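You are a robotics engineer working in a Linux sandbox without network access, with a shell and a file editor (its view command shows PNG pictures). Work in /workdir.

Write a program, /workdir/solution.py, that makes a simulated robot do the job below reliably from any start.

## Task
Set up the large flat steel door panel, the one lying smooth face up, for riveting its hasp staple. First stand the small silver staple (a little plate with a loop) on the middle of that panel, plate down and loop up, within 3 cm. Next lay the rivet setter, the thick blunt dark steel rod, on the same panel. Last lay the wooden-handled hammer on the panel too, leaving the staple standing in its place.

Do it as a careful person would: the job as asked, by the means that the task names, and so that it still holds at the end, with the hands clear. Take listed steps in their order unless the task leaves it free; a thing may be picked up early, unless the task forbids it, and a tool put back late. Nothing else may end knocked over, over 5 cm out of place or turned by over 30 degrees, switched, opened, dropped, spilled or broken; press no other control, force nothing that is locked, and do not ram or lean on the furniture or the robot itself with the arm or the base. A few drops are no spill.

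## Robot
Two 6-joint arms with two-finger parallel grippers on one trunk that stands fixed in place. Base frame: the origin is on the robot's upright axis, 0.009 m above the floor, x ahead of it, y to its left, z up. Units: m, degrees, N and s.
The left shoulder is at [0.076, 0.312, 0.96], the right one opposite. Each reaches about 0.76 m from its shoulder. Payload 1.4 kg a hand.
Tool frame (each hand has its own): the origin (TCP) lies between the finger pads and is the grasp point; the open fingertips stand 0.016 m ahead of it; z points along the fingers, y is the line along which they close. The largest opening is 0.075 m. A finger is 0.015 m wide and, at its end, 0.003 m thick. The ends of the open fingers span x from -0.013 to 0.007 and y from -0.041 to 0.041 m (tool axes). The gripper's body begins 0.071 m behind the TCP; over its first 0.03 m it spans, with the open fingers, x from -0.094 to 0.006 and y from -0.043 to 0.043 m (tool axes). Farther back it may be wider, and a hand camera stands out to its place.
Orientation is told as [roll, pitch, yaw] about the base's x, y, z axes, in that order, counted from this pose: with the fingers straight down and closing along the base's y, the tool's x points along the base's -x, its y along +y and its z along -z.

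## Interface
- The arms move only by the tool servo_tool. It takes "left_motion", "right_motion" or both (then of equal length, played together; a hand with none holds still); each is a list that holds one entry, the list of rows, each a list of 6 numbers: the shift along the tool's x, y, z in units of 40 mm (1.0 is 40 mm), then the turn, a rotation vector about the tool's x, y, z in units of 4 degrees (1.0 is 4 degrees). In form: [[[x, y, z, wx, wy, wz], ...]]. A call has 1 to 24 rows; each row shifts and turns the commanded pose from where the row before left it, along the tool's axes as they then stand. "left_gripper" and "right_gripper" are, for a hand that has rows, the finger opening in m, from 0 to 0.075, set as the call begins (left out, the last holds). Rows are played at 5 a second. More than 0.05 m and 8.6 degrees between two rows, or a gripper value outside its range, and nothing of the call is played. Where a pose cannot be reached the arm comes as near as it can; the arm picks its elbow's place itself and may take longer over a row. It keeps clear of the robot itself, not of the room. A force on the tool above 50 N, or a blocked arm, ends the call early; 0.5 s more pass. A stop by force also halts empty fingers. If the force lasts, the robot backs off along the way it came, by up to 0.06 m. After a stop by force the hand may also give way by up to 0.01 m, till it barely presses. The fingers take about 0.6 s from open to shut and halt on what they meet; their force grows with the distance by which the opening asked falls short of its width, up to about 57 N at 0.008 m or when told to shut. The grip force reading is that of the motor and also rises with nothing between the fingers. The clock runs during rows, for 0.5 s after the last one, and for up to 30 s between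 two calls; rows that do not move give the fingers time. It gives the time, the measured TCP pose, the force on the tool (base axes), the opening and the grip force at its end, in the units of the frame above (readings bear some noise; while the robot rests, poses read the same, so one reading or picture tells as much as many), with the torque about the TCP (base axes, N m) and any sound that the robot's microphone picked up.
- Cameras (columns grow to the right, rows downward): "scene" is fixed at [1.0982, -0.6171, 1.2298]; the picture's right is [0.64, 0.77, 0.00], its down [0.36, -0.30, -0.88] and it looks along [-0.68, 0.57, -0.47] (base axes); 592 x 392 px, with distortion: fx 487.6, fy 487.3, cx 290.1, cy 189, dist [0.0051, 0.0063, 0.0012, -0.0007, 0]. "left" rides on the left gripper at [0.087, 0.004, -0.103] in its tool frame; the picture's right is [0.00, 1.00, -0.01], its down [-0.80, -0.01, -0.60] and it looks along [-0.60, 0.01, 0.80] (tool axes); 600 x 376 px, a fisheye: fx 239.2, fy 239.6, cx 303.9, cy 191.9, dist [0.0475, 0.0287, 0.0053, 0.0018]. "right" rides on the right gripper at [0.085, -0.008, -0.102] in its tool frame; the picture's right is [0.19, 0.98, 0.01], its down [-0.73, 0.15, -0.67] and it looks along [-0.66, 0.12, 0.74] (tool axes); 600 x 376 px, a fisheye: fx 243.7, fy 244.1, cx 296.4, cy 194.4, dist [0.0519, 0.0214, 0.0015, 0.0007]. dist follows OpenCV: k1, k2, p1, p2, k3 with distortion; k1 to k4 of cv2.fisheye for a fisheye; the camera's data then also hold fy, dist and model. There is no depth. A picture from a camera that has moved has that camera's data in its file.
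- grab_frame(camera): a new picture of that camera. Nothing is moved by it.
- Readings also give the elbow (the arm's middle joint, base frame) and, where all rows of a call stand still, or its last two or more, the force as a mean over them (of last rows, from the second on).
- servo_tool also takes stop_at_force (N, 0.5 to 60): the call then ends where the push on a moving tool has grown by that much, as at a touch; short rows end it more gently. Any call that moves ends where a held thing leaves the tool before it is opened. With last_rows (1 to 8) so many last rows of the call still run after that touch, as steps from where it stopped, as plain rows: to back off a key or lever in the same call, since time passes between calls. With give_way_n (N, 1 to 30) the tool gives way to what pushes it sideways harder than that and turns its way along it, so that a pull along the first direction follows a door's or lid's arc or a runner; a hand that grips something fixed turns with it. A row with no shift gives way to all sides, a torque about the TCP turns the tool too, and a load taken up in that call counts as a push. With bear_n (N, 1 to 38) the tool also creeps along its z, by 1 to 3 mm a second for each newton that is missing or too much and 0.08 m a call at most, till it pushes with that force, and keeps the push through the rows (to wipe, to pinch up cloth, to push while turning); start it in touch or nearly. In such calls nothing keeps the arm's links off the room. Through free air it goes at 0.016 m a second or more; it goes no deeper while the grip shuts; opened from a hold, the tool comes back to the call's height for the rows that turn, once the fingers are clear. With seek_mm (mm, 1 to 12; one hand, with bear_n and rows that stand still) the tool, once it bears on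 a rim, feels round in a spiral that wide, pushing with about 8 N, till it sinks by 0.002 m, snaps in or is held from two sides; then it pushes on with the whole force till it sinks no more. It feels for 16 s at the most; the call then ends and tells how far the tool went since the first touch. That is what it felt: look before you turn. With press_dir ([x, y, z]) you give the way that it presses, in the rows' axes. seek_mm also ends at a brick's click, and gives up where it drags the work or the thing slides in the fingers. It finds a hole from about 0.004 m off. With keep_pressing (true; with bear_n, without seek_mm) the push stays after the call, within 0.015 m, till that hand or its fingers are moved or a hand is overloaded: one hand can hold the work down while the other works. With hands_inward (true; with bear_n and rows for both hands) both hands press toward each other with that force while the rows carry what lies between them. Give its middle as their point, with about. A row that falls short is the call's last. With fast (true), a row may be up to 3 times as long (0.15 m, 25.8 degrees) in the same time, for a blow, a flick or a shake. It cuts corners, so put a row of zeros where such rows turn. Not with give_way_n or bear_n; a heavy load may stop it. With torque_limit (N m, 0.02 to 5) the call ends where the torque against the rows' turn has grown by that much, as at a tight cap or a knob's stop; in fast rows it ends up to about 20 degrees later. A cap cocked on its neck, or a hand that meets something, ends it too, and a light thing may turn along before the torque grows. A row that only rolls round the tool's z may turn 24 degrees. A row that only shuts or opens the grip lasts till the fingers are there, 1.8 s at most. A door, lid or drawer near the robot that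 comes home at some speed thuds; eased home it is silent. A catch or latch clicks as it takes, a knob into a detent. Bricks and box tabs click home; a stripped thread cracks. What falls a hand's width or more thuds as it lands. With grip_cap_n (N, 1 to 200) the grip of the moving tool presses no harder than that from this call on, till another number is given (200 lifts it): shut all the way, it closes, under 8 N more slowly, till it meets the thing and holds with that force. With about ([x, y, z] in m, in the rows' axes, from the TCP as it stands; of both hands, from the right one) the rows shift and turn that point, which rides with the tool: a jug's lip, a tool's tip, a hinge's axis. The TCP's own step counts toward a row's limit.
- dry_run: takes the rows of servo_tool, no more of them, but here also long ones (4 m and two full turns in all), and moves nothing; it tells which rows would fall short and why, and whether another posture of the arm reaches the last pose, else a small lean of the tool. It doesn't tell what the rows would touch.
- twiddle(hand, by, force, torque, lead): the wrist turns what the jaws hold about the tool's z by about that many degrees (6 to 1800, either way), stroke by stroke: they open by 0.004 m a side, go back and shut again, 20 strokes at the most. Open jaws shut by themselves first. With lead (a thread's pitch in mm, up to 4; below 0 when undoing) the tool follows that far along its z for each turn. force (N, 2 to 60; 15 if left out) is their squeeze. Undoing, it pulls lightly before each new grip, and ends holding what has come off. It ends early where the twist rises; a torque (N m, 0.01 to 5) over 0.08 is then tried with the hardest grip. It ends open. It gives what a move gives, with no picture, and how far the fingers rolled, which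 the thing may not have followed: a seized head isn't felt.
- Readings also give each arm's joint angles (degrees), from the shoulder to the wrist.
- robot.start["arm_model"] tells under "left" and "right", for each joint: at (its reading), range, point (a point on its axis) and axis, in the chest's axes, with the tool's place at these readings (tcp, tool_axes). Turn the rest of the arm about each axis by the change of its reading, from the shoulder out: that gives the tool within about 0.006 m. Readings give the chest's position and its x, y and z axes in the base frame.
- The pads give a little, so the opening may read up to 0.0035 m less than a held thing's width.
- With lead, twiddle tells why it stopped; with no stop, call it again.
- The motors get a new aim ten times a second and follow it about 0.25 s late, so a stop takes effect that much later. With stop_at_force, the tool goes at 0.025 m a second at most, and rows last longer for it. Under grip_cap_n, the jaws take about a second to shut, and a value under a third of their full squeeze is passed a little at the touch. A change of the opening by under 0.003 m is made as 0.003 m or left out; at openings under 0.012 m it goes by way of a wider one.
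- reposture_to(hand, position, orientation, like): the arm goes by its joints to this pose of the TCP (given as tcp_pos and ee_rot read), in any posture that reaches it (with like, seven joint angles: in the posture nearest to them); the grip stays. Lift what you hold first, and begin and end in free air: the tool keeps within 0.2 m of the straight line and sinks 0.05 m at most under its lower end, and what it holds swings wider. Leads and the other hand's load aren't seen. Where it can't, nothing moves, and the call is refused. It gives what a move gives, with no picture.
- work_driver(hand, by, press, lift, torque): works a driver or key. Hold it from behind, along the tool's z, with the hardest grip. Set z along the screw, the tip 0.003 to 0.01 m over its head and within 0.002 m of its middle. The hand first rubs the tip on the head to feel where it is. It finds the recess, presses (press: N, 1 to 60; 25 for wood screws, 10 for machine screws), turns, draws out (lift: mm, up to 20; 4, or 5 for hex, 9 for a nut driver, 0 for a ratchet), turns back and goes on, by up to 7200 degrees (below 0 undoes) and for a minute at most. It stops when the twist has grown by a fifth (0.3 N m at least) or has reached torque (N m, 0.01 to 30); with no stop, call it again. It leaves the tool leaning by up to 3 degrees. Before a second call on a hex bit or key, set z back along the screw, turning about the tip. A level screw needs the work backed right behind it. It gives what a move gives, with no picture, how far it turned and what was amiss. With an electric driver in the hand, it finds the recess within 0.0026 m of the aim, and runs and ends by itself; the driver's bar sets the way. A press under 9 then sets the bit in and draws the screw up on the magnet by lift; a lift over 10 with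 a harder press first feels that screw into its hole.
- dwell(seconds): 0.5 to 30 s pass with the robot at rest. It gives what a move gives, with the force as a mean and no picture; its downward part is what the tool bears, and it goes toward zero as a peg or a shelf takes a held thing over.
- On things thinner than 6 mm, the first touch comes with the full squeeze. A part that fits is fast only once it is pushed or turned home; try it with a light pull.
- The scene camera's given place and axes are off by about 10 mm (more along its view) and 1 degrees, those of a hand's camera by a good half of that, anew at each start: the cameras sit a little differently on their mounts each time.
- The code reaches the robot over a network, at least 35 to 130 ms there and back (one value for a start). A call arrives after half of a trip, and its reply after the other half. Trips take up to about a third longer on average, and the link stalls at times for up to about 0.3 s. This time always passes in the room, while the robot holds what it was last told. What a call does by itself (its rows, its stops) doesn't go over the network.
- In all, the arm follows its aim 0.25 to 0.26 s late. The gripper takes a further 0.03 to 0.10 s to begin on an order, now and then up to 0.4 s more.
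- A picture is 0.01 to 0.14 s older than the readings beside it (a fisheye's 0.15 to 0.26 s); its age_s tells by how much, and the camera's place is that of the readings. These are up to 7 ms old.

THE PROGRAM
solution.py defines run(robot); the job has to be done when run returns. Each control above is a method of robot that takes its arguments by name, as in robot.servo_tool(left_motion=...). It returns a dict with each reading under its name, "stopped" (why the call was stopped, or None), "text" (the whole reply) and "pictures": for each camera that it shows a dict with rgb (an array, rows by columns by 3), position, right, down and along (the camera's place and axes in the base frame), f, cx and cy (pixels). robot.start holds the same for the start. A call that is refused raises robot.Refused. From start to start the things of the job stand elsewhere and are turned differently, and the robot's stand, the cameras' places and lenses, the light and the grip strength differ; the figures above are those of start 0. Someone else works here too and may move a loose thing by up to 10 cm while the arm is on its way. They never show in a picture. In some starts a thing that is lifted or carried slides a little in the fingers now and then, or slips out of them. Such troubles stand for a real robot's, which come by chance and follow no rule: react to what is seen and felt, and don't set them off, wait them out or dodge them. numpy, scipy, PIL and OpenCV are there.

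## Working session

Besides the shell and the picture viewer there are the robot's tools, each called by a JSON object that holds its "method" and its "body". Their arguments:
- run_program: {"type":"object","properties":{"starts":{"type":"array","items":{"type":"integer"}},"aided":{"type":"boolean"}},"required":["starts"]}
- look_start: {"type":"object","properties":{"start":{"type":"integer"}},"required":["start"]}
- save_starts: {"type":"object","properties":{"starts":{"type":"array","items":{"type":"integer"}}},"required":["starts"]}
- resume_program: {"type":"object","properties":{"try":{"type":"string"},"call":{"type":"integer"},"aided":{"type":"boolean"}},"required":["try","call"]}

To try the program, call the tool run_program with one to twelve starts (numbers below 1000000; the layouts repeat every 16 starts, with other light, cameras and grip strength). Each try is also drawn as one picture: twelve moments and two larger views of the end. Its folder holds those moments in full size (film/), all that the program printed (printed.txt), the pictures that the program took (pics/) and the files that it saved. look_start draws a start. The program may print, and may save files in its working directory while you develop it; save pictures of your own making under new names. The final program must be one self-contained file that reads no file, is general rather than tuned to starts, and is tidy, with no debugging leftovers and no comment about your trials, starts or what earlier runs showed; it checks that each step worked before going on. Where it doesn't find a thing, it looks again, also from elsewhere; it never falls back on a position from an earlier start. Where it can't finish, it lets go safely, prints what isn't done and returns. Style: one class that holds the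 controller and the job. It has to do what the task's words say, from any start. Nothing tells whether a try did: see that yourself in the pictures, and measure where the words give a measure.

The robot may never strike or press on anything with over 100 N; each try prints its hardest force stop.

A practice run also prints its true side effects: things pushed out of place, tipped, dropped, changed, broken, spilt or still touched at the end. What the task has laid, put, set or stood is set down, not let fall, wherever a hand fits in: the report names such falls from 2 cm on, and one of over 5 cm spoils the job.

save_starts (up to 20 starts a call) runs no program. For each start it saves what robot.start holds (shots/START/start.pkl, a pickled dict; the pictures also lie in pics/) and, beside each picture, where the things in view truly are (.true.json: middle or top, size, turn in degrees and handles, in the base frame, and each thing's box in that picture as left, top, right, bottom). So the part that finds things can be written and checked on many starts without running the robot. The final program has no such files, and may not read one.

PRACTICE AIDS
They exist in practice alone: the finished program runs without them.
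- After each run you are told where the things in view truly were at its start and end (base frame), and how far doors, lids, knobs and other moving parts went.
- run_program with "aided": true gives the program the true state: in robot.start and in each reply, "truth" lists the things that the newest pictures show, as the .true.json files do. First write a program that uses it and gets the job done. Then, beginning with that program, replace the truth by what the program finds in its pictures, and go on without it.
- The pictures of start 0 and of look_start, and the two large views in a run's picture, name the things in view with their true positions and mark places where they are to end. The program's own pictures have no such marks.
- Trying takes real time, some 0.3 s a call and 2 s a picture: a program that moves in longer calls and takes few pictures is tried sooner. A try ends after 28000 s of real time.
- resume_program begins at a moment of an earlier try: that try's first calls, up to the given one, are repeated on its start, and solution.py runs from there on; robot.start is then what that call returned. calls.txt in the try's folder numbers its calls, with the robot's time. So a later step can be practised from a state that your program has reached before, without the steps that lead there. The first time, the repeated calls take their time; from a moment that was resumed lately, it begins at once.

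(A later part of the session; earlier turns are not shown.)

{"method": "run_program", "body": {"starts": [245,248,249,250,251,252,253,254,255,260,261,262]}}

```text
start 245: the program ran to its end; ended at 242 s after 159 calls; force stops 0; side effects: none; picture: runs/025_start245/film.png
truly, at the start (base frame, m): hasp staple middle [0.514, 0.408, 0.809], turned 96.0 degrees; steel cabinet door panel middle [0.532, -0.075, 0.814], turned -102.0 degrees; rivet snap middle [0.604, 0.308, 0.813], turned -91.0 degrees; ball-pein hammer middle [0.477, -0.495, 0.81], turned 17.0 degrees; small tin middle [0.471, 0.792, 0.829], turned -91.0 degrees
truly, at the end (base frame, m): 
truly, parts that move: hinge leaf turns from 0 (shut) to -180 (open) degrees: 0 at the start, 0 to 0 on the way, 0 at the end; hinge leaf turns from 0 (shut) to -180 (open) degrees: -58.8 at the start, -58.8 to -58.8 on the way, -58.8 at the end; hinge leaf turns from 0 (shut) to -180 (open) degrees: 0 at the start, 0 to 0 on the way, 0 at the end; hinge leaf turns from 0 (shut) to -180 (open) degrees: 0 at the start, 0 to 0 on the way, 0 at the end; hinge leaf turns from 0 (shut) to -180 (open) degrees: -13.9 at the start, -13.9 to -13.9 on the way, -13.9 at the end; hinge leaf turns from 0 (shut) to -180 (open) degrees: -86.9 at the start, -86.9 to -86.9 on the way, -86.9 at the end; hinge leaf turns from 0 (shut) to -180 (open) degrees: 0 at the start, 0 to 0 on the way, 0 at the end; hinge leaf turns from 0 (shut) to -180 (open) degrees: -18.9 at the start, -18.9 to -18.9 on the way, -18.9 at the end

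start 248: the program ran to its end; ended at 230 s after 138 calls; force stops 0; side effects: none; picture: runs/025_start248/film.png
truly, at the start (base frame, m): hasp staple middle [0.443, 0.355, 0.863], turned 149.0 degrees; steel cabinet door panel middle [0.486, -0.08, 0.869], turned -98.0 degrees; rivet snap middle [0.597, 0.267, 0.867], turned -97.0 degrees; ball-pein hammer middle [0.391, -0.533, 0.865], turned 12.0 degrees; small tin middle [0.515, 0.785, 0.884], turned -97.0 degrees; black hinge middle [0.465, -0.732, 0.859], turned -153.0 degrees; hinge leaf middle [0.466, -0.734, 0.856], turned to 0.0 degrees (shut 0.0, open -180.0); black hinge middle [0.477, -0.731, 0.853], turned -156.0 degrees; black hinge middle [0.537, -0.712, 0.855], turned -153.0 degrees; hinge leaf middle [0.447, -0.746, 0.859], turned to 0.0 degrees (shut 0.0, open -180.0); hinge leaf middle [0.538, -0.714, 0.853], turned to 0.0 degrees (shut 0.0, open -180.0); hinge leaf middle [0.517, -0.725, 0.858], turned to 0.0 degrees (shut 0.0, open -180.0); hinge leaf middle [0.48, -0.738, 0.864], turned to -86.8 degrees (shut 0.0, open -180.0); black hinge middle [0.449, -0.748, 0.856], turned -145.0 degrees; black hinge middle [0.52, -0.726, 0.856], turned -119.0 degrees; hinge leaf middle [0.428, -0.754, 0.859], turned to 0.0 degrees (shut 0.0, open -180.0)
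truly, at the end (base frame, m): hasp staple middle [0.49, -0.08, 0.898], turned 50.0 degrees; steel cabinet door panel middle [0.486, -0.08, 0.869], turned -98.0 degrees; rivet snap middle [0.556, 0.097, 0.902], turned -102.0 degrees; ball-pein hammer middle [0.455, -0.234, 0.9], turned 21.0 degrees; old punched disc middle [0.586, 0.292, 0.852], turned -90.0 degrees; punched disc middle [0.608, 0.293, 0.852], turned 1.0 degrees; punched disc middle [0.585, 0.236, 0.852], turned 5.0 degrees; old punched disc middle [0.625, 0.332, 0.852], turned -81.0 degrees; black hinge middle [0.465, -0.732, 0.859], turned -153.0 degrees; hinge leaf middle [0.428, -0.754, 0.859], turned to 0.0 degrees (shut 0.0, open -180.0); hinge leaf middle [0.466, -0.734, 0.856], turned to 0.0 degrees (shut 0.0, open -180.0); hinge leaf middle [0.447, -0.746, 0.859], turned to 0.0 degrees (shut 0.0, open -180.0); black hinge middle [0.429, -0.755, 0.856], turned -147.0 degrees; hinge leaf middle [0.413, -0.763, 0.856], turned to -58.3 degrees (shut 0.0, open -180.0); black hinge middle [0.449, -0.748, 0.856], turned -145.0 degrees; black hinge middle [0.405, -0.768, 0.861], turned -58.0 degrees
truly, parts that move: hinge leaf turns from 0 (shut) to -180 (open) degrees: 0 at the start, 0 to 0 on the way, 0 at the end; hinge leaf turns from 0 (shut) to -180 (open) degrees: 0 at the start, 0 to 0 on the way, 0 at the end; hinge leaf turns from 0 (shut) to -180 (open) degrees: 0 at the start, 0 to 0 on the way, 0 at the end; hinge leaf turns from 0 (shut) to -180 (open) degrees: 0 at the start, 0 to 0 on the way, 0 at the end; hinge leaf turns from 0 (shut) to -180 (open) degrees: -86.8 at the start, -86.8 to -86.8 on the way, -86.8 at the end; hinge leaf turns from 0 (shut) to -180 (open) degrees: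 0 at the start, 0 to 0 on the way, 0 at the end; hinge leaf turns from 0 (shut) to -180 (open) degrees: -58.3 at the start, -58.3 to -58.3 on the way, -58.3 at the end; hinge leaf turns from 0 (shut) to -180 (open) degrees: -20.5 at the start, -20.5 to -20.5 on the way, -20.5 at the end

start 249: the program ran to its end; ended at 219 s after 137 calls; force stops 0; side effects: none; picture: runs/025_start249/film.png
truly, at the start (base frame, m): hasp staple middle [0.472, 0.289, 0.828], turned 124.0 degrees; steel cabinet door panel middle [0.483, -0.075, 0.834], turned -97.0 degrees; rivet snap middle [0.568, 0.276, 0.832], turned -97.0 degrees; ball-pein hammer middle [0.36, -0.445, 0.83], turned -22.0 degrees; small tin middle [0.488, 0.778, 0.848], turned -97.0 degrees
truly, at the end (base frame, m): hasp staple middle [0.487, -0.076, 0.862], turned 49.0 degrees; steel cabinet door panel middle [0.483, -0.075, 0.834], turned -97.0 degrees; rivet snap middle [0.534, 0.101, 0.866], turned -101.0 degrees; ball-pein hammer middle [0.449, -0.187, 0.864], turned -36.0 degrees; punched disc middle [0.554, 0.318, 0.818], turned 36.0 degrees; black hinge middle [0.439, -0.691, 0.824], turned -153.0 degrees; hinge leaf middle [0.403, -0.712, 0.824], turned to 0.0 degrees (shut 0.0, open -180.0); hinge leaf middle [0.422, -0.704, 0.824], turned to 0.0 degrees (shut 0.0, open -180.0); black hinge middle [0.405, -0.714, 0.822], turned -147.0 degrees; black hinge middle [0.381, -0.726, 0.826], turned -58.0 degrees; black hinge middle [0.424, -0.706, 0.822], turned -145.0 degrees; hinge leaf middle [0.389, -0.721, 0.822], turned to -58.2 degrees (shut 0.0, open -180.0); black hinge middle [0.451, -0.691, 0.818], turned -157.0 degrees; hinge leaf middle [0.454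, -0.698, 0.828], turned to -87.2 degrees (shut 0.0, open -180.0); old punched disc middle [0.561, 0.288, 0.818], turned -76.0 degrees; punched disc middle [0.573, 0.305, 0.818], turned -46.0 degrees
truly, parts that move: hinge leaf turns from 0 (shut) to -180 (open) degrees: 0 at the start, 0 to 0 on the way, 0 at the end; hinge leaf turns from 0 (shut) to -180 (open) degrees: 0 at the start, 0 to 0 on the way, 0 at the end; hinge leaf turns from 0 (shut) to -180 (open) degrees: -19.5 at the start, -19.5 to -19.5 on the way, -19.5 at the end; hinge leaf turns from 0 (shut) to -180 (open) degrees: 0 at the start, 0 to 0 on the way, 0 at the end; hinge leaf turns from 0 (shut) to -180 (open) degrees: 0 at the start, 0 to 0 on the way, 0 at the end; hinge leaf turns from 0 (shut) to -180 (open) degrees: 0 at the start, 0 to 0 on the way, 0 at the end; hinge leaf turns from 0 (shut) to -180 (open) degrees: 0 at the start, 0 to 0 on the way, 0 at the end; hinge leaf turns from 0 (shut) to -180 (open) degrees: -87.2 at the start, -87.2 to -87.2 on the way, -87.2 at the end

start 250: the program ran to its end; ended at 204 s after 133 calls; force stops 0; side effects: none; picture: runs/025_start250/film.png
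truly, at the start (base frame, m): hasp staple middle [0.434, 0.3, 0.844], turned -72.0 degrees; steel cabinet door panel middle [0.551, 0.007, 0.85], turned 4.0 degrees; rivet snap middle [0.541, 0.351, 0.849], turned -86.0 degrees; ball-pein hammer middle [0.455, -0.435, 0.846], turned 6.0 degrees; left drawer middle [0.532, 0.423, 0.633], slid to 0.0 (shut 0.0, open 0.349); steel backing bar middle [0.598, 0.623, 0.847], turned -86.0 degrees; black hinge middle [0.593, -0.635, 0.841], turned -148.0 degrees; black hinge middle [0.602, -0.633, 0.834], turned -148.0 degrees; hinge leaf middle [0.595, -0.638, 0.837], turned to -14.5 degrees (shut 0.0, open -180.0); hinge leaf middle [0.578, -0.652, 0.845], turned to 0.0 degrees (shut 0.0, open -180.0); hinge leaf middle [0.559, -0.662, 0.842], turned to 0.0 degrees (shut 0.0, open -180.0); black hinge middle [0.58, -0.653, 0.843], turned -134.0 degrees; hinge leaf middle [0.606, -0.639, 0.845], turned to -86.8 degrees (shut 0.0, open -180.0); black hinge middle [0.562, -0.663, 0.84], turned -135.0 degrees; black hinge middle [0.658, -0.602, 0.837], turned -143.0 degrees; hinge leaf middle [0.641, -0.618, 0.84], turned to 0.0 degrees (shut 0.0, open -180.0)
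truly, at the end (base frame, m): hasp staple middle [0.551, 0.01, 0.878], turned -120.0 degrees; steel cabinet door panel middle [0.551, 0.007, 0.85], turned 4.0 degrees; rivet snap middle [0.447, 0.118, 0.883], turned -93.0 degrees; ball-pein hammer middle [0.499, -0.086, 0.88], turned 3.0 degrees; old punched disc middle [0.539, 0.373, 0.834], turned -39.0 degrees; punched disc middle [0.532, 0.319, 0.834], turned -29.0 degrees; old punched disc middle [0.565, 0.379, 0.834], turned 49.0 degrees; old punched disc middle [0.547, 0.296, 0.834], turned -31.0 degrees; old punched disc middle [0.572, 0.441, 0.834], turned -17.0 degrees; old punched disc middle [0.573, 0.381, 0.834], turned -6.0 degrees; old punched disc middle [0.576, 0.396, 0.834], turned -50.0 degrees; punched disc middle [0.578, 0.422, 0.834], turned -56.0 degrees; punched disc middle [0.578, 0.411, 0.834], turned -44.0 degrees; old punched disc middle [0.581, 0.433, 0.834], turned -45.0 degrees; punched disc middle [0.579, 0.456, 0.834], turned -48.0 degrees; punched disc middle [0.581, 0.384, 0.834], turned -112.0 degrees
truly, parts that move: left drawer slides from 0 (shut) to 349 (open) mm: 0 at the start, 0 to 0 on the way, 0 at the end; hinge leaf turns from 0 (shut) to -180 (open) degrees: -14.5 at the start, -14.5 to -14.5 on the way, -14.5 at the end; hinge leaf turns from 0 (shut) to -180 (open) degrees: 0 at the start, 0 to 0 on the way, 0 at the end; hinge leaf turns from 0 (shut) to -180 (open) degrees: 0 at the start, 0 to 0 on the way, 0 at the end; hinge leaf turns from 0 (shut) to -180 (open) degrees: -86.8 at the start, -86.8 to -86.8 on the way, -86.8 at the end; hinge leaf turns from 0 (shut) to -180 (open) degrees: 0 at the start, 0 to 0 on the way, 0 at the end; hinge leaf turns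 from 0 (shut) to -180 (open) degrees: -58.8 at the start, -58.8 to -58.8 on the way, -58.8 at the end; hinge leaf turns from 0 (shut) to -180 (open) degrees: 0 at the start, 0 to 0 on the way, 0 at the end

start 251: the program ran to its end; ended at 251 s after 155 calls; force stops 0; side effects: none; picture: runs/025_start251/film.png
truly, at the start (base frame, m): hasp staple middle [0.457, 0.44, 0.83], turned 7.0 degrees; steel cabinet door panel middle [0.51, -0.021, 0.836], turned -88.0 degrees; rivet snap middle [0.536, 0.339, 0.834], turned -88.0 degrees; ball-pein hammer middle [0.44, -0.439, 0.831], turned 20.0 degrees; black hinge middle [0.566, -0.634, 0.827], turned -149.0 degrees; black hinge middle [0.575, -0.632, 0.82], turned -149.0 degrees; hinge leaf middle [0.568, -0.637, 0.823], turned to -14.4 degrees (shut 0.0, open -180.0); hinge leaf middle [0.55, -0.651, 0.832], turned to 0.0 degrees (shut 0.0, open -180.0); black hinge middle [0.631, -0.603, 0.822], turned -144.0 degrees; hinge leaf middle [0.579, -0.639, 0.831], turned to -86.8 degrees (shut 0.0, open -180.0); black hinge middle [0.553, -0.651, 0.83], turned -135.0 degrees; hinge leaf middle [0.532, -0.66, 0.828], turned to 0.0 degrees (shut 0.0, open -180.0); hinge leaf middle [0.613, -0.618, 0.826], turned to 0.0 degrees (shut 0.0, open -180.0); hinge leaf middle [0.632, -0.605, 0.82], turned to 0.0 degrees (shut 0.0, open -180.0); black hinge middle [0.535, -0.661, 0.826], turned -137.0 degrees; black hinge middle [0.616, -0.619, 0.824], turned -109.0 degrees
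truly, at the end (base frame, m): 
truly, parts that move: hinge leaf turns from 0 (shut) to -180 (open) degrees: -14.4 at the start, -14.4 to -14.4 on the way, -14.4 at the end; hinge leaf turns from 0 (shut) to -180 (open) degrees: 0 at the start, 0 to 0 on the way, 0 at the end; hinge leaf turns from 0 (shut) to -180 (open) degrees: -86.8 at the start, -86.8 to -86.8 on the way, -86.8 at the end; hinge leaf turns from 0 (shut) to -180 (open) degrees: 0 at the start, 0 to 0 on the way, 0 at the end; hinge leaf turns from 0 (shut) to -180 (open) degrees: 0 at the start, 0 to 0 on the way, 0 at the end; hinge leaf turns from 0 (shut) to -180 (open) degrees: 0 at the start, 0 to 0 on the way, 0 at the end; hinge leaf turns from 0 (shut) to -180 (open) degrees: -58.8 at the start, -58.8 to -58.8 on the way, -58.8 at the end; hinge leaf turns from 0 (shut) to -180 (open) degrees: 0 at the start, 0 to 0 on the way, 0 at the end

start 252: the program ran to its end; ended at 230 s after 147 calls; force stops 0; side effects: none; picture: runs/025_start252/film.png
truly, at the start (base frame, m): hasp staple middle [0.416, 0.433, 0.768], turned 17.0 degrees; steel cabinet door panel middle [0.51, 0.038, 0.773], turned -87.0 degrees; rivet snap middle [0.532, 0.37, 0.772], turned -87.0 degrees; ball-pein hammer middle [0.449, -0.343, 0.769], turned 24.0 degrees; small tin middle [0.382, 0.812, 0.786], turned -87.0 degrees; steel backing bar middle [0.587, 0.616, 0.77], turned -87.0 degrees
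truly, at the end (base frame, m): hasp staple middle [0.517, 0.037, 0.799], turned 60.0 degrees; steel cabinet door panel middle [0.51, 0.038, 0.773], turned -87.0 degrees; rivet snap middle [0.538, 0.206, 0.803], turned -92.0 degrees; ball-pein hammer middle [0.506, -0.101, 0.8], turned 32.0 degrees; old punched disc middle [0.5, 0.408, 0.758], turned 11.0 degrees; old punched disc middle [0.532, 0.4, 0.758], turned -105.0 degrees; punched disc middle [0.534, 0.341, 0.758], turned -45.0 degrees; punched disc middle [0.546, 0.425, 0.758], turned 5.0 degrees; black hinge middle [0.518, -0.568, 0.766], turned -48.0 degrees; old punched disc middle [0.561, 0.451, 0.758], turned -18.0 degrees; hinge leaf middle [0.524, -0.562, 0.762], turned to -58.8 degrees (shut 0.0, open -180.0); old punched disc middle [0.564, 0.41, 0.758], turned -50.0 degrees; hinge leaf middle [0.536, -0.551, 0.766], turned to 0.0 degrees (shut 0.0, open -180.0); punched disc middle [0.566, 0.434, 0.758], turned -56.0 degrees; punched disc middle [0.566, 0.423, 0.758], turned -45.0 degrees; old punched disc middle [0.563, 0.364, 0.758], turned -50.0 degrees
truly, parts that move: hinge leaf turns from 0 (shut) to -180 (open) degrees: 0 at the start, 0 to 0 on the way, 0 at the end; hinge leaf turns from 0 (shut) to -180 (open) degrees: 0 at the start, 0 to 0 on the way, 0 at the end; hinge leaf turns from 0 (shut) to -180 (open) degrees: -58.8 at the start, -58.8 to -58.8 on the way, -58.8 at the end; hinge leaf turns from 0 (shut) to -180 (open) degrees: 0 at the start, 0 to 0 on the way, 0 at the end; hinge leaf turns from 0 (shut) to -180 (open) degrees: -14.5 at the start, -14.5 to -14.5 on the way, -14.5 at the end; hinge leaf turns from 0 (shut) to -180 (open) degrees: -86.8 at the start, -86.8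 to -86.8 on the way, -86.8 at the end; hinge leaf turns from 0 (shut) to -180 (open) degrees: 0 at the start, 0 to 0 on the way, 0 at the end; hinge leaf turns from 0 (shut) to -180 (open) degrees: -17.9 at the start, -17.9 to -17.9 on the way, -17.9 at the end

start 253: the program ran to its end; ended at 259 s after 177 calls; force stops 0; side effects: slug was pushed out of place; picture: runs/025_start253/film.png
truly, at the start (base frame, m): hasp staple middle [0.507, 0.421, 0.746], turned -39.0 degrees; steel cabinet door panel middle [0.524, 0.047, 0.751], turned -85.0 degrees; rivet snap middle [0.563, 0.366, 0.749], turned -87.0 degrees; ball-pein hammer middle [0.503, -0.335, 0.747], turned 11.0 degrees; small tin middle [0.412, 0.797, 0.764], turned -87.0 degrees; steel backing bar middle [0.614, 0.607, 0.748], turned -87.0 degrees; old punched disc middle [0.598, 0.476, 0.736], turned -48.0 degrees; punched disc middle [0.597, 0.459, 0.736], turned -48.0 degrees; old punched disc middle [0.611, 0.481, 0.736], turned -82.0 degrees; old punched disc middle [0.607, 0.455, 0.736], turned 139.0 degrees; punched disc middle [0.596, 0.419, 0.736], turned -44.0 degrees; old punched disc middle [0.61, 0.441, 0.736], turned -17.0 degrees; old punched disc middle [0.609, 0.43, 0.736], turned -4.0 degrees; punched disc middle [0.623, 0.47, 0.736], turned -75.0 degrees; kitchen scale tare button middle [0.38, 0.913, 0.753], slid to -0.0 (shut 0.0, open 0.002); punched disc middle [0.604, 0.41, 0.736], turned -71.0 degrees
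truly, at the end (base frame, m): hasp staple middle [0.534, 0.06, 0.776], turned -118.0 degrees; steel cabinet door panel middle [0.524, 0.047, 0.751], turned -85.0 degrees; rivet snap middle [0.573, 0.215, 0.78], turned -85.0 degrees; ball-pein hammer middle [0.503, -0.03, 0.777], turned -41.0 degrees; punched disc middle [0.421, 0.401, 0.736], turned 95.0 degrees; old punched disc middle [0.531, 0.328, 0.736], turned -100.0 degrees; old punched disc middle [0.549, 0.404, 0.736], turned -72.0 degrees; black hinge middle [0.56, -0.549, 0.744], turned -47.0 degrees; punched disc middle [0.574, 0.332, 0.736], turned -26.0 degrees; hinge leaf middle [0.566, -0.544, 0.74], turned to -58.4 degrees (shut 0.0, open -180.0); old punched disc middle [0.591, 0.446, 0.736], turned -18.0 degrees; hinge leaf middle [0.577, -0.534, 0.742], turned to 0.0 degrees (shut 0.0, open -180.0); punched disc middle [0.596, 0.429, 0.736], turned -56.0 degrees; punched disc middle [0.596, 0.419, 0.736], turned -44.0 degrees; black hinge middle [0.579, -0.535, 0.74], turned -137.0 degrees; old punched disc middle [0.599, 0.399, 0.736], turned -3.0 degrees
truly, parts that move: kitchen scale tare button slides from 0 (shut) to 2 (open) mm: -0 at the start, -0 to -0 on the way, -0 at the end; hinge leaf turns from 0 (shut) to -180 (open) degrees: 0 at the start, 0 to 0 on the way, 0 at the end; hinge leaf turns from 0 (shut) to -180 (open) degrees: -58.4 at the start, -58.4 to -58.4 on the way, -58.4 at the end; hinge leaf turns from 0 (shut) to -180 (open) degrees: 0 at the start, 0 to 0 on the way, 0 at the end; hinge leaf turns from 0 (shut) to -180 (open) degrees: -87.1 at the start, -87.1 to -87.1 on the way, -87.1 at the end; hinge leaf turns from 0 (shut) to -180 (open) degrees: 0 at the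 start, 0 to 0 on the way, 0 at the end; hinge leaf turns from 0 (shut) to -180 (open) degrees: 0 at the start, 0 to 0 on the way, 0 at the end; hinge leaf turns from 0 (shut) to -180 (open) degrees: -18 at the start, -18 to -18 on the way, -18 at the end

start 254: the program ran to its end; ended at 214 s after 140 calls; force stops 0; side effects: none; picture: runs/025_start254/film.png
truly, at the start (base frame, m): hasp staple middle [0.351, 0.481, 0.745], turned -100.0 degrees; steel cabinet door panel middle [0.47, 0.025, 0.751], turned -87.0 degrees; rivet snap middle [0.493, 0.347, 0.749], turned -88.0 degrees; ball-pein hammer middle [0.444, -0.338, 0.747], turned 0.0 degrees; old punched disc middle [0.468, 0.383, 0.736], turned 28.0 degrees; old punched disc middle [0.542, 0.321, 0.736], turned 25.0 degrees; old punched disc middle [0.539, 0.369, 0.736], turned -49.0 degrees; old punched disc middle [0.563, 0.307, 0.736], turned -108.0 degrees; punched disc middle [0.527, 0.398, 0.736], turned -45.0 degrees; punched disc middle [0.54, 0.379, 0.736], turned -77.0 degrees; punched disc middle [0.535, 0.39, 0.736], turned -72.0 degrees; punched disc middle [0.526, 0.408, 0.736], turned -57.0 degrees; old punched disc middle [0.558, 0.36, 0.736], turned -71.0 degrees; old punched disc middle [0.543, 0.396, 0.736], turned -11.0 degrees; old punched disc middle [0.522, 0.425, 0.736], turned -18.0 degrees; punched disc middle [0.555, 0.38, 0.736], turned -16.0 degrees
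truly, at the end (base frame, m): hasp staple middle [0.471, 0.029, 0.775], turned -124.0 degrees; steel cabinet door panel middle [0.47, 0.025, 0.751], turned -87.0 degrees; rivet snap middle [0.505, 0.188, 0.779], turned -92.0 degrees; ball-pein hammer middle [0.463, -0.075, 0.777], turned -27.0 degrees; old punched disc middle [0.468, 0.383, 0.736], turned 28.0 degrees; punched disc middle [0.508, 0.389, 0.736], turned -26.0 degrees; black hinge middle [0.474, -0.562, 0.744], turned -48.0 degrees; punched disc middle [0.512, 0.368, 0.736], turned -84.0 degrees; hinge leaf middle [0.48, -0.557, 0.74], turned to -58.2 degrees (shut 0.0, open -180.0); old punched disc middle [0.522, 0.425, 0.736], turned -18.0 degrees; hinge leaf middle [0.491, -0.547, 0.742], turned to 0.0 degrees (shut 0.0, open -180.0); old punched disc middle [0.522, 0.372, 0.736], turned -7.0 degrees; punched disc middle [0.526, 0.408, 0.736], turned -57.0 degrees; old punched disc middle [0.525, 0.386, 0.736], turned -51.0 degrees; punched disc middle [0.527, 0.398, 0.736], turned -45.0 degrees; punched disc middle [0.525, 0.379, 0.736], turned -29.0 degrees
truly, parts that move: hinge leaf turns from 0 (shut) to -180 (open) degrees: 0 at the start, 0 to 0 on the way, 0 at the end; hinge leaf turns from 0 (shut) to -180 (open) degrees: 0 at the start, 0 to 0 on the way, 0 at the end; hinge leaf turns from 0 (shut) to -180 (open) degrees: -58.2 at the start, -58.2 to -58.2 on the way, -58.2 at the end; hinge leaf turns from 0 (shut) to -180 (open) degrees: 0 at the start, 0 to 0 on the way, 0 at the end; hinge leaf turns from 0 (shut) to -180 (open) degrees: -87.4 at the start, -87.4 to -87.4 on the way, -87.4 at the end; hinge leaf turns from 0 (shut) to -180 (open) degrees: 0 at the start, 0 to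 0 on the way, 0 at the end; hinge leaf turns from 0 (shut) to -180 (open) degrees: 0 at the start, 0 to 0 on the way, 0 at the end; hinge leaf turns from 0 (shut) to -180 (open) degrees: -19.3 at the start, -19.3 to -19.3 on the way, -19.3 at the end

start 255: the program ran to its end; ended at 230 s after 154 calls; force stops 0; side effects: none; picture: runs/025_start255/film.png
truly, at the start (base frame, m): hasp staple middle [0.387, 0.4, 0.816], turned -115.0 degrees; steel cabinet door panel middle [0.548, 0.001, 0.822], turned -86.0 degrees; rivet snap middle [0.563, 0.359, 0.82], turned -86.0 degrees; ball-pein hammer middle [0.521, -0.442, 0.818], turned 19.0 degrees
truly, at the end (base frame, m): hasp staple middle [0.556, -0.001, 0.849], turned -121.0 degrees; steel cabinet door panel middle [0.548, 0.001, 0.822], turned -86.0 degrees; rivet snap middle [0.551, 0.185, 0.853], turned -91.0 degrees; ball-pein hammer middle [0.545, -0.15, 0.851], turned 34.0 degrees; old punched disc middle [0.533, 0.384, 0.805], turned -84.0 degrees; old punched disc middle [0.542, 0.385, 0.805], turned -105.0 degrees; old punched disc middle [0.56, 0.4, 0.805], turned 19.0 degrees; old punched disc middle [0.57, 0.411, 0.805], turned -38.0 degrees; punched disc middle [0.557, 0.33, 0.805], turned 30.0 degrees; old punched disc middle [0.593, 0.448, 0.805], turned -17.0 degrees; old punched disc middle [0.594, 0.389, 0.805], turned -5.0 degrees; old punched disc middle [0.597, 0.404, 0.805], turned -49.0 degrees; punched disc middle [0.598, 0.429, 0.805], turned -55.0 degrees; punched disc middle [0.599, 0.418, 0.805], turned -43.0 degrees; old punched disc middle [0.602, 0.44, 0.805], turned -44.0 degrees; punched disc middle [0.599, 0.463, 0.805], turned -47.0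 degrees
truly, parts that move: hinge leaf turns from 0 (shut) to -180 (open) degrees: 0 at the start, 0 to 0 on the way, 0 at the end; hinge leaf turns from 0 (shut) to -180 (open) degrees: -58.2 at the start, -58.2 to -58.2 on the way, -58.2 at the end; hinge leaf turns from 0 (shut) to -180 (open) degrees: 0 at the start, 0 to 0 on the way, 0 at the end; hinge leaf turns from 0 (shut) to -180 (open) degrees: 0 at the start, 0 to 0 on the way, 0 at the end; hinge leaf turns from 0 (shut) to -180 (open) degrees: -87.3 at the start, -87.3 to -87.3 on the way, -87.3 at the end; hinge leaf turns from 0 (shut) to -180 (open) degrees: 0 at the start, 0 to 0 on the way, 0 at the end; hinge leaf turns from 0 (shut) to -180 (open) degrees: 0 at the start, 0 to 0 on the way, 0 at the end; hinge leaf turns from 0 (shut) to -180 (open) degrees: -17.4 at the start, -17.4 to -17.4 on the way, -17.4 at the end

start 260: the program ran to its end; ended at 202 s after 135 calls; force stops 0; side effects: none; picture: runs/025_start260/film.png
truly, at the start (base frame, m): hasp staple middle [0.352, 0.37, 0.751], turned -35.0 degrees; steel cabinet door panel middle [0.495, 0.003, 0.756], turned -83.0 degrees; rivet snap middle [0.494, 0.331, 0.755], turned -83.0 degrees; ball-pein hammer middle [0.452, -0.324, 0.753], turned -7.0 degrees; old punched disc middle [0.475, 0.364, 0.742], turned -70.0 degrees; punched disc middle [0.484, 0.38, 0.742], turned -23.0 degrees; old punched disc middle [0.558, 0.323, 0.742], turned 32.0 degrees; old punched disc middle [0.538, 0.357, 0.742], turned -45.0 degrees; old punched disc middle [0.588, 0.288, 0.742], turned -120.0 degrees; punched disc middle [0.539, 0.368, 0.742], turned -73.0 degrees; punched disc middle [0.524, 0.386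, 0.742], turned -41.0 degrees; old punched disc middle [0.496, 0.411, 0.742], turned -40.0 degrees; punched disc middle [0.533, 0.378, 0.742], turned -67.0 degrees; old punched disc middle [0.55, 0.358, 0.742], turned -19.0 degrees; old punched disc middle [0.588, 0.304, 0.742], turned -88.0 degrees; punched disc middle [0.579, 0.325, 0.742], turned 7.0 degrees
truly, at the end (base frame, m): hasp staple middle [0.489, 0.004, 0.782], turned -123.0 degrees; steel cabinet door panel middle [0.495, 0.003, 0.756], turned -83.0 degrees; rivet snap middle [0.508, 0.164, 0.786], turned -89.0 degrees; ball-pein hammer middle [0.491, -0.095, 0.783], turned -23.0 degrees; old punched disc middle [0.475, 0.364, 0.742], turned -70.0 degrees; punched disc middle [0.484, 0.38, 0.742], turned -23.0 degrees; old punched disc middle [0.496, 0.411, 0.742], turned -40.0 degrees; old punched disc middle [0.462, 0.309, 0.742], turned -62.0 degrees; old punched disc middle [0.517, 0.413, 0.742], turned -14.0 degrees; old punched disc middle [0.522, 0.443, 0.742], turned 135.0 degrees; punched disc middle [0.523, 0.427, 0.742], turned -45.0 degrees; punched disc middle [0.523, 0.396, 0.742], turned -52.0 degrees; old punched disc middle [0.526, 0.406, 0.742], turned -42.0 degrees; punched disc middle [0.524, 0.386, 0.742], turned -41.0 degrees; old punched disc middle [0.523, 0.373, 0.742], turned -46.0 degrees; punched disc middle [0.53, 0.437, 0.742], turned 5.0 degrees
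truly, parts that move: hinge leaf turns from 0 (shut) to -180 (open) degrees: -86.9 at the start, -86.9 to -86.9 on the way, -86.9 at the end; hinge leaf turns from 0 (shut) to -180 (open) degrees: 0 at the start, 0 to 0 on the way, 0 at the end; hinge leaf turns from 0 (shut) to -180 (open) degrees: 0 at the start, 0 to 0 on the way, 0 at the end; hinge leaf turns from 0 (shut) to -180 (open) degrees: -18.3 at the start, -18.3 to -18.3 on the way, -18.3 at the end; hinge leaf turns from 0 (shut) to -180 (open) degrees: 0 at the start, 0 to 0 on the way, 0 at the end; hinge leaf turns from 0 (shut) to -180 (open) degrees: 0 at the start, 0 to 0 on the way, 0 at the end; hinge leaf turns from 0 (shut) to -180 (open) degrees: -13.9 at the start, -13.9 to -13.9 on the way, -13.9 at the end; hinge leaf turns from 0 (shut) to -180 (open) degrees: 0 at the start, 0 to 0 on the way, 0 at the end

start 261: the program ran to its end; ended at 235 s after 151 calls; force stops 0; side effects: none; picture: runs/025_start261/film.png
truly, at the start (base frame, m): hasp staple middle [0.515, 0.408, 0.809], turned 96.0 degrees; steel cabinet door panel middle [0.532, -0.075, 0.814], turned -102.0 degrees; rivet snap middle [0.604, 0.307, 0.813], turned -91.0 degrees; ball-pein hammer middle [0.477, -0.496, 0.81], turned 17.0 degrees; small tin middle [0.472, 0.792, 0.829], turned -91.0 degrees
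truly, at the end (base frame, m): hasp staple middle [0.536, -0.077, 0.842], turned 53.0 degrees; steel cabinet door panel middle [0.532, -0.075, 0.814], turned -102.0 degrees; rivet snap middle [0.558, 0.104, 0.846], turned -91.0 degrees; ball-pein hammer middle [0.489, -0.22, 0.844], turned 17.0 degrees; punched disc middle [0.597, 0.368, 0.798], turned 25.0 degrees; old punched disc middle [0.622, 0.327, 0.798], turned 44.0 degrees; old punched disc middle [0.601, 0.26, 0.798], turned -96.0 degrees; old punched disc middle [0.641, 0.393, 0.798], turned -22.0 degrees; black hinge middle [0.529, -0.697, 0.807], turned -51.0 degrees; hinge leaf middle [0.549, -0.681, 0.806], turned to 0.0 degrees (shut 0.0, open -180.0); hinge leaf middle [0.536, -0.691, 0.802], turned to -58.8 degrees (shut 0.0, open -180.0); punched disc middle [0.645, 0.374, 0.798], turned -60.0 degrees; punched disc middle [0.649, 0.407, 0.798], turned -52.0 degrees; punched disc middle [0.645, 0.362, 0.798], turned -48.0 degrees; old punched disc middle [0.65, 0.425, 0.798], turned -52.0 degrees; old punched disc middle [0.649, 0.384, 0.798], turned -49.0 degrees
truly, parts that move: hinge leaf turns from 0 (shut) to -180 (open) degrees: 0 at the start, 0 to 0 on the way, 0 at the end; hinge leaf turns from 0 (shut) to -180 (open) degrees: -58.8 at the start, -58.8 to -58.8 on the way, -58.8 at the end; hinge leaf turns from 0 (shut) to -180 (open) degrees: 0 at the start, 0 to 0 on the way, 0 at the end; hinge leaf turns from 0 (shut) to -180 (open) degrees: 0 at the start, 0 to 0 on the way, 0 at the end; hinge leaf turns from 0 (shut) to -180 (open) degrees: -13.9 at the start, -13.9 to -13.9 on the way, -13.9 at the end; hinge leaf turns from 0 (shut) to -180 (open) degrees: -86.9 at the start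, -86.9 to -86.9 on the way, -86.9 at the end; hinge leaf turns from 0 (shut) to -180 (open) degrees: 0 at the start, 0 to 0 on the way, 0 at the end; hinge leaf turns from 0 (shut) to -180 (open) degrees: 0 at the start, 0 to 0 on the way, 0 at the end

start 262: the program ran to its end; ended at 276 s after 167 calls; force stops 0; side effects: none; picture: runs/025_start262/film.png
truly, at the start (base frame, m): hasp staple middle [0.492, 0.263, 0.837], turned 174.0 degrees; steel cabinet door panel middle [0.652, -0.042, 0.843], turned -85.0 degrees; rivet snap middle [0.665, 0.319, 0.841], turned -85.0 degrees; ball-pein hammer middle [0.598, -0.436, 0.839], turned 11.0 degrees
truly, at the end (base frame, m): hasp staple middle [0.668, -0.036, 0.871], turned 60.0 degrees; steel cabinet door panel middle [0.652, -0.042, 0.843], turned -85.0 degrees; rivet snap middle [0.634, 0.138, 0.875], turned -91.0 degrees; ball-pein hammer middle [0.657, -0.193, 0.872], turned 34.0 degrees; old punched disc middle [0.647, 0.368, 0.826], turned 55.0 degrees; old punched disc middle [0.644, 0.339, 0.826], turned -55.0 degrees; old punched disc middle [0.675, 0.343, 0.826], turned -34.0 degrees; old punched disc middle [0.68, 0.371, 0.826], turned -23.0 degrees; old punched disc middle [0.671, 0.297, 0.826], turned -118.0 degrees; old punched disc middle [0.695, 0.409, 0.826], turned -16.0 degrees
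truly, parts that move: hinge leaf turns from 0 (shut) to -180 (open) degrees: 0 at the start, 0 to 0 on the way, 0 at the end; hinge leaf turns from 0 (shut) to -180 (open) degrees: -57.9 at the start, -57.9 to -57.9 on the way, -57.9 at the end; hinge leaf turns from 0 (shut) to -180 (open) degrees: 0 at the start, 0 to 0 on the way, 0 at the end; hinge leaf turns from 0 (shut) to -180 (open) degrees: 0 at the start, 0 to 0 on the way, 0 at the end; hinge leaf turns from 0 (shut) to -180 (open) degrees: -86 at the start, -86 to -86 on the way, -86 at the end; hinge leaf turns from 0 (shut) to -180 (open) degrees: 0 at the start, 0 to 0 on the way, 0 at the end; left drawer slides from 0 (shut) to 345 (open) mm: 55.1 at the start, 55.1 to 55.1 on the way, 55.1 at the end; hinge leaf turns from 0 (shut) to -180 (open) degrees: 0 at the start, 0 to 0 on the way, 0 at the end
```

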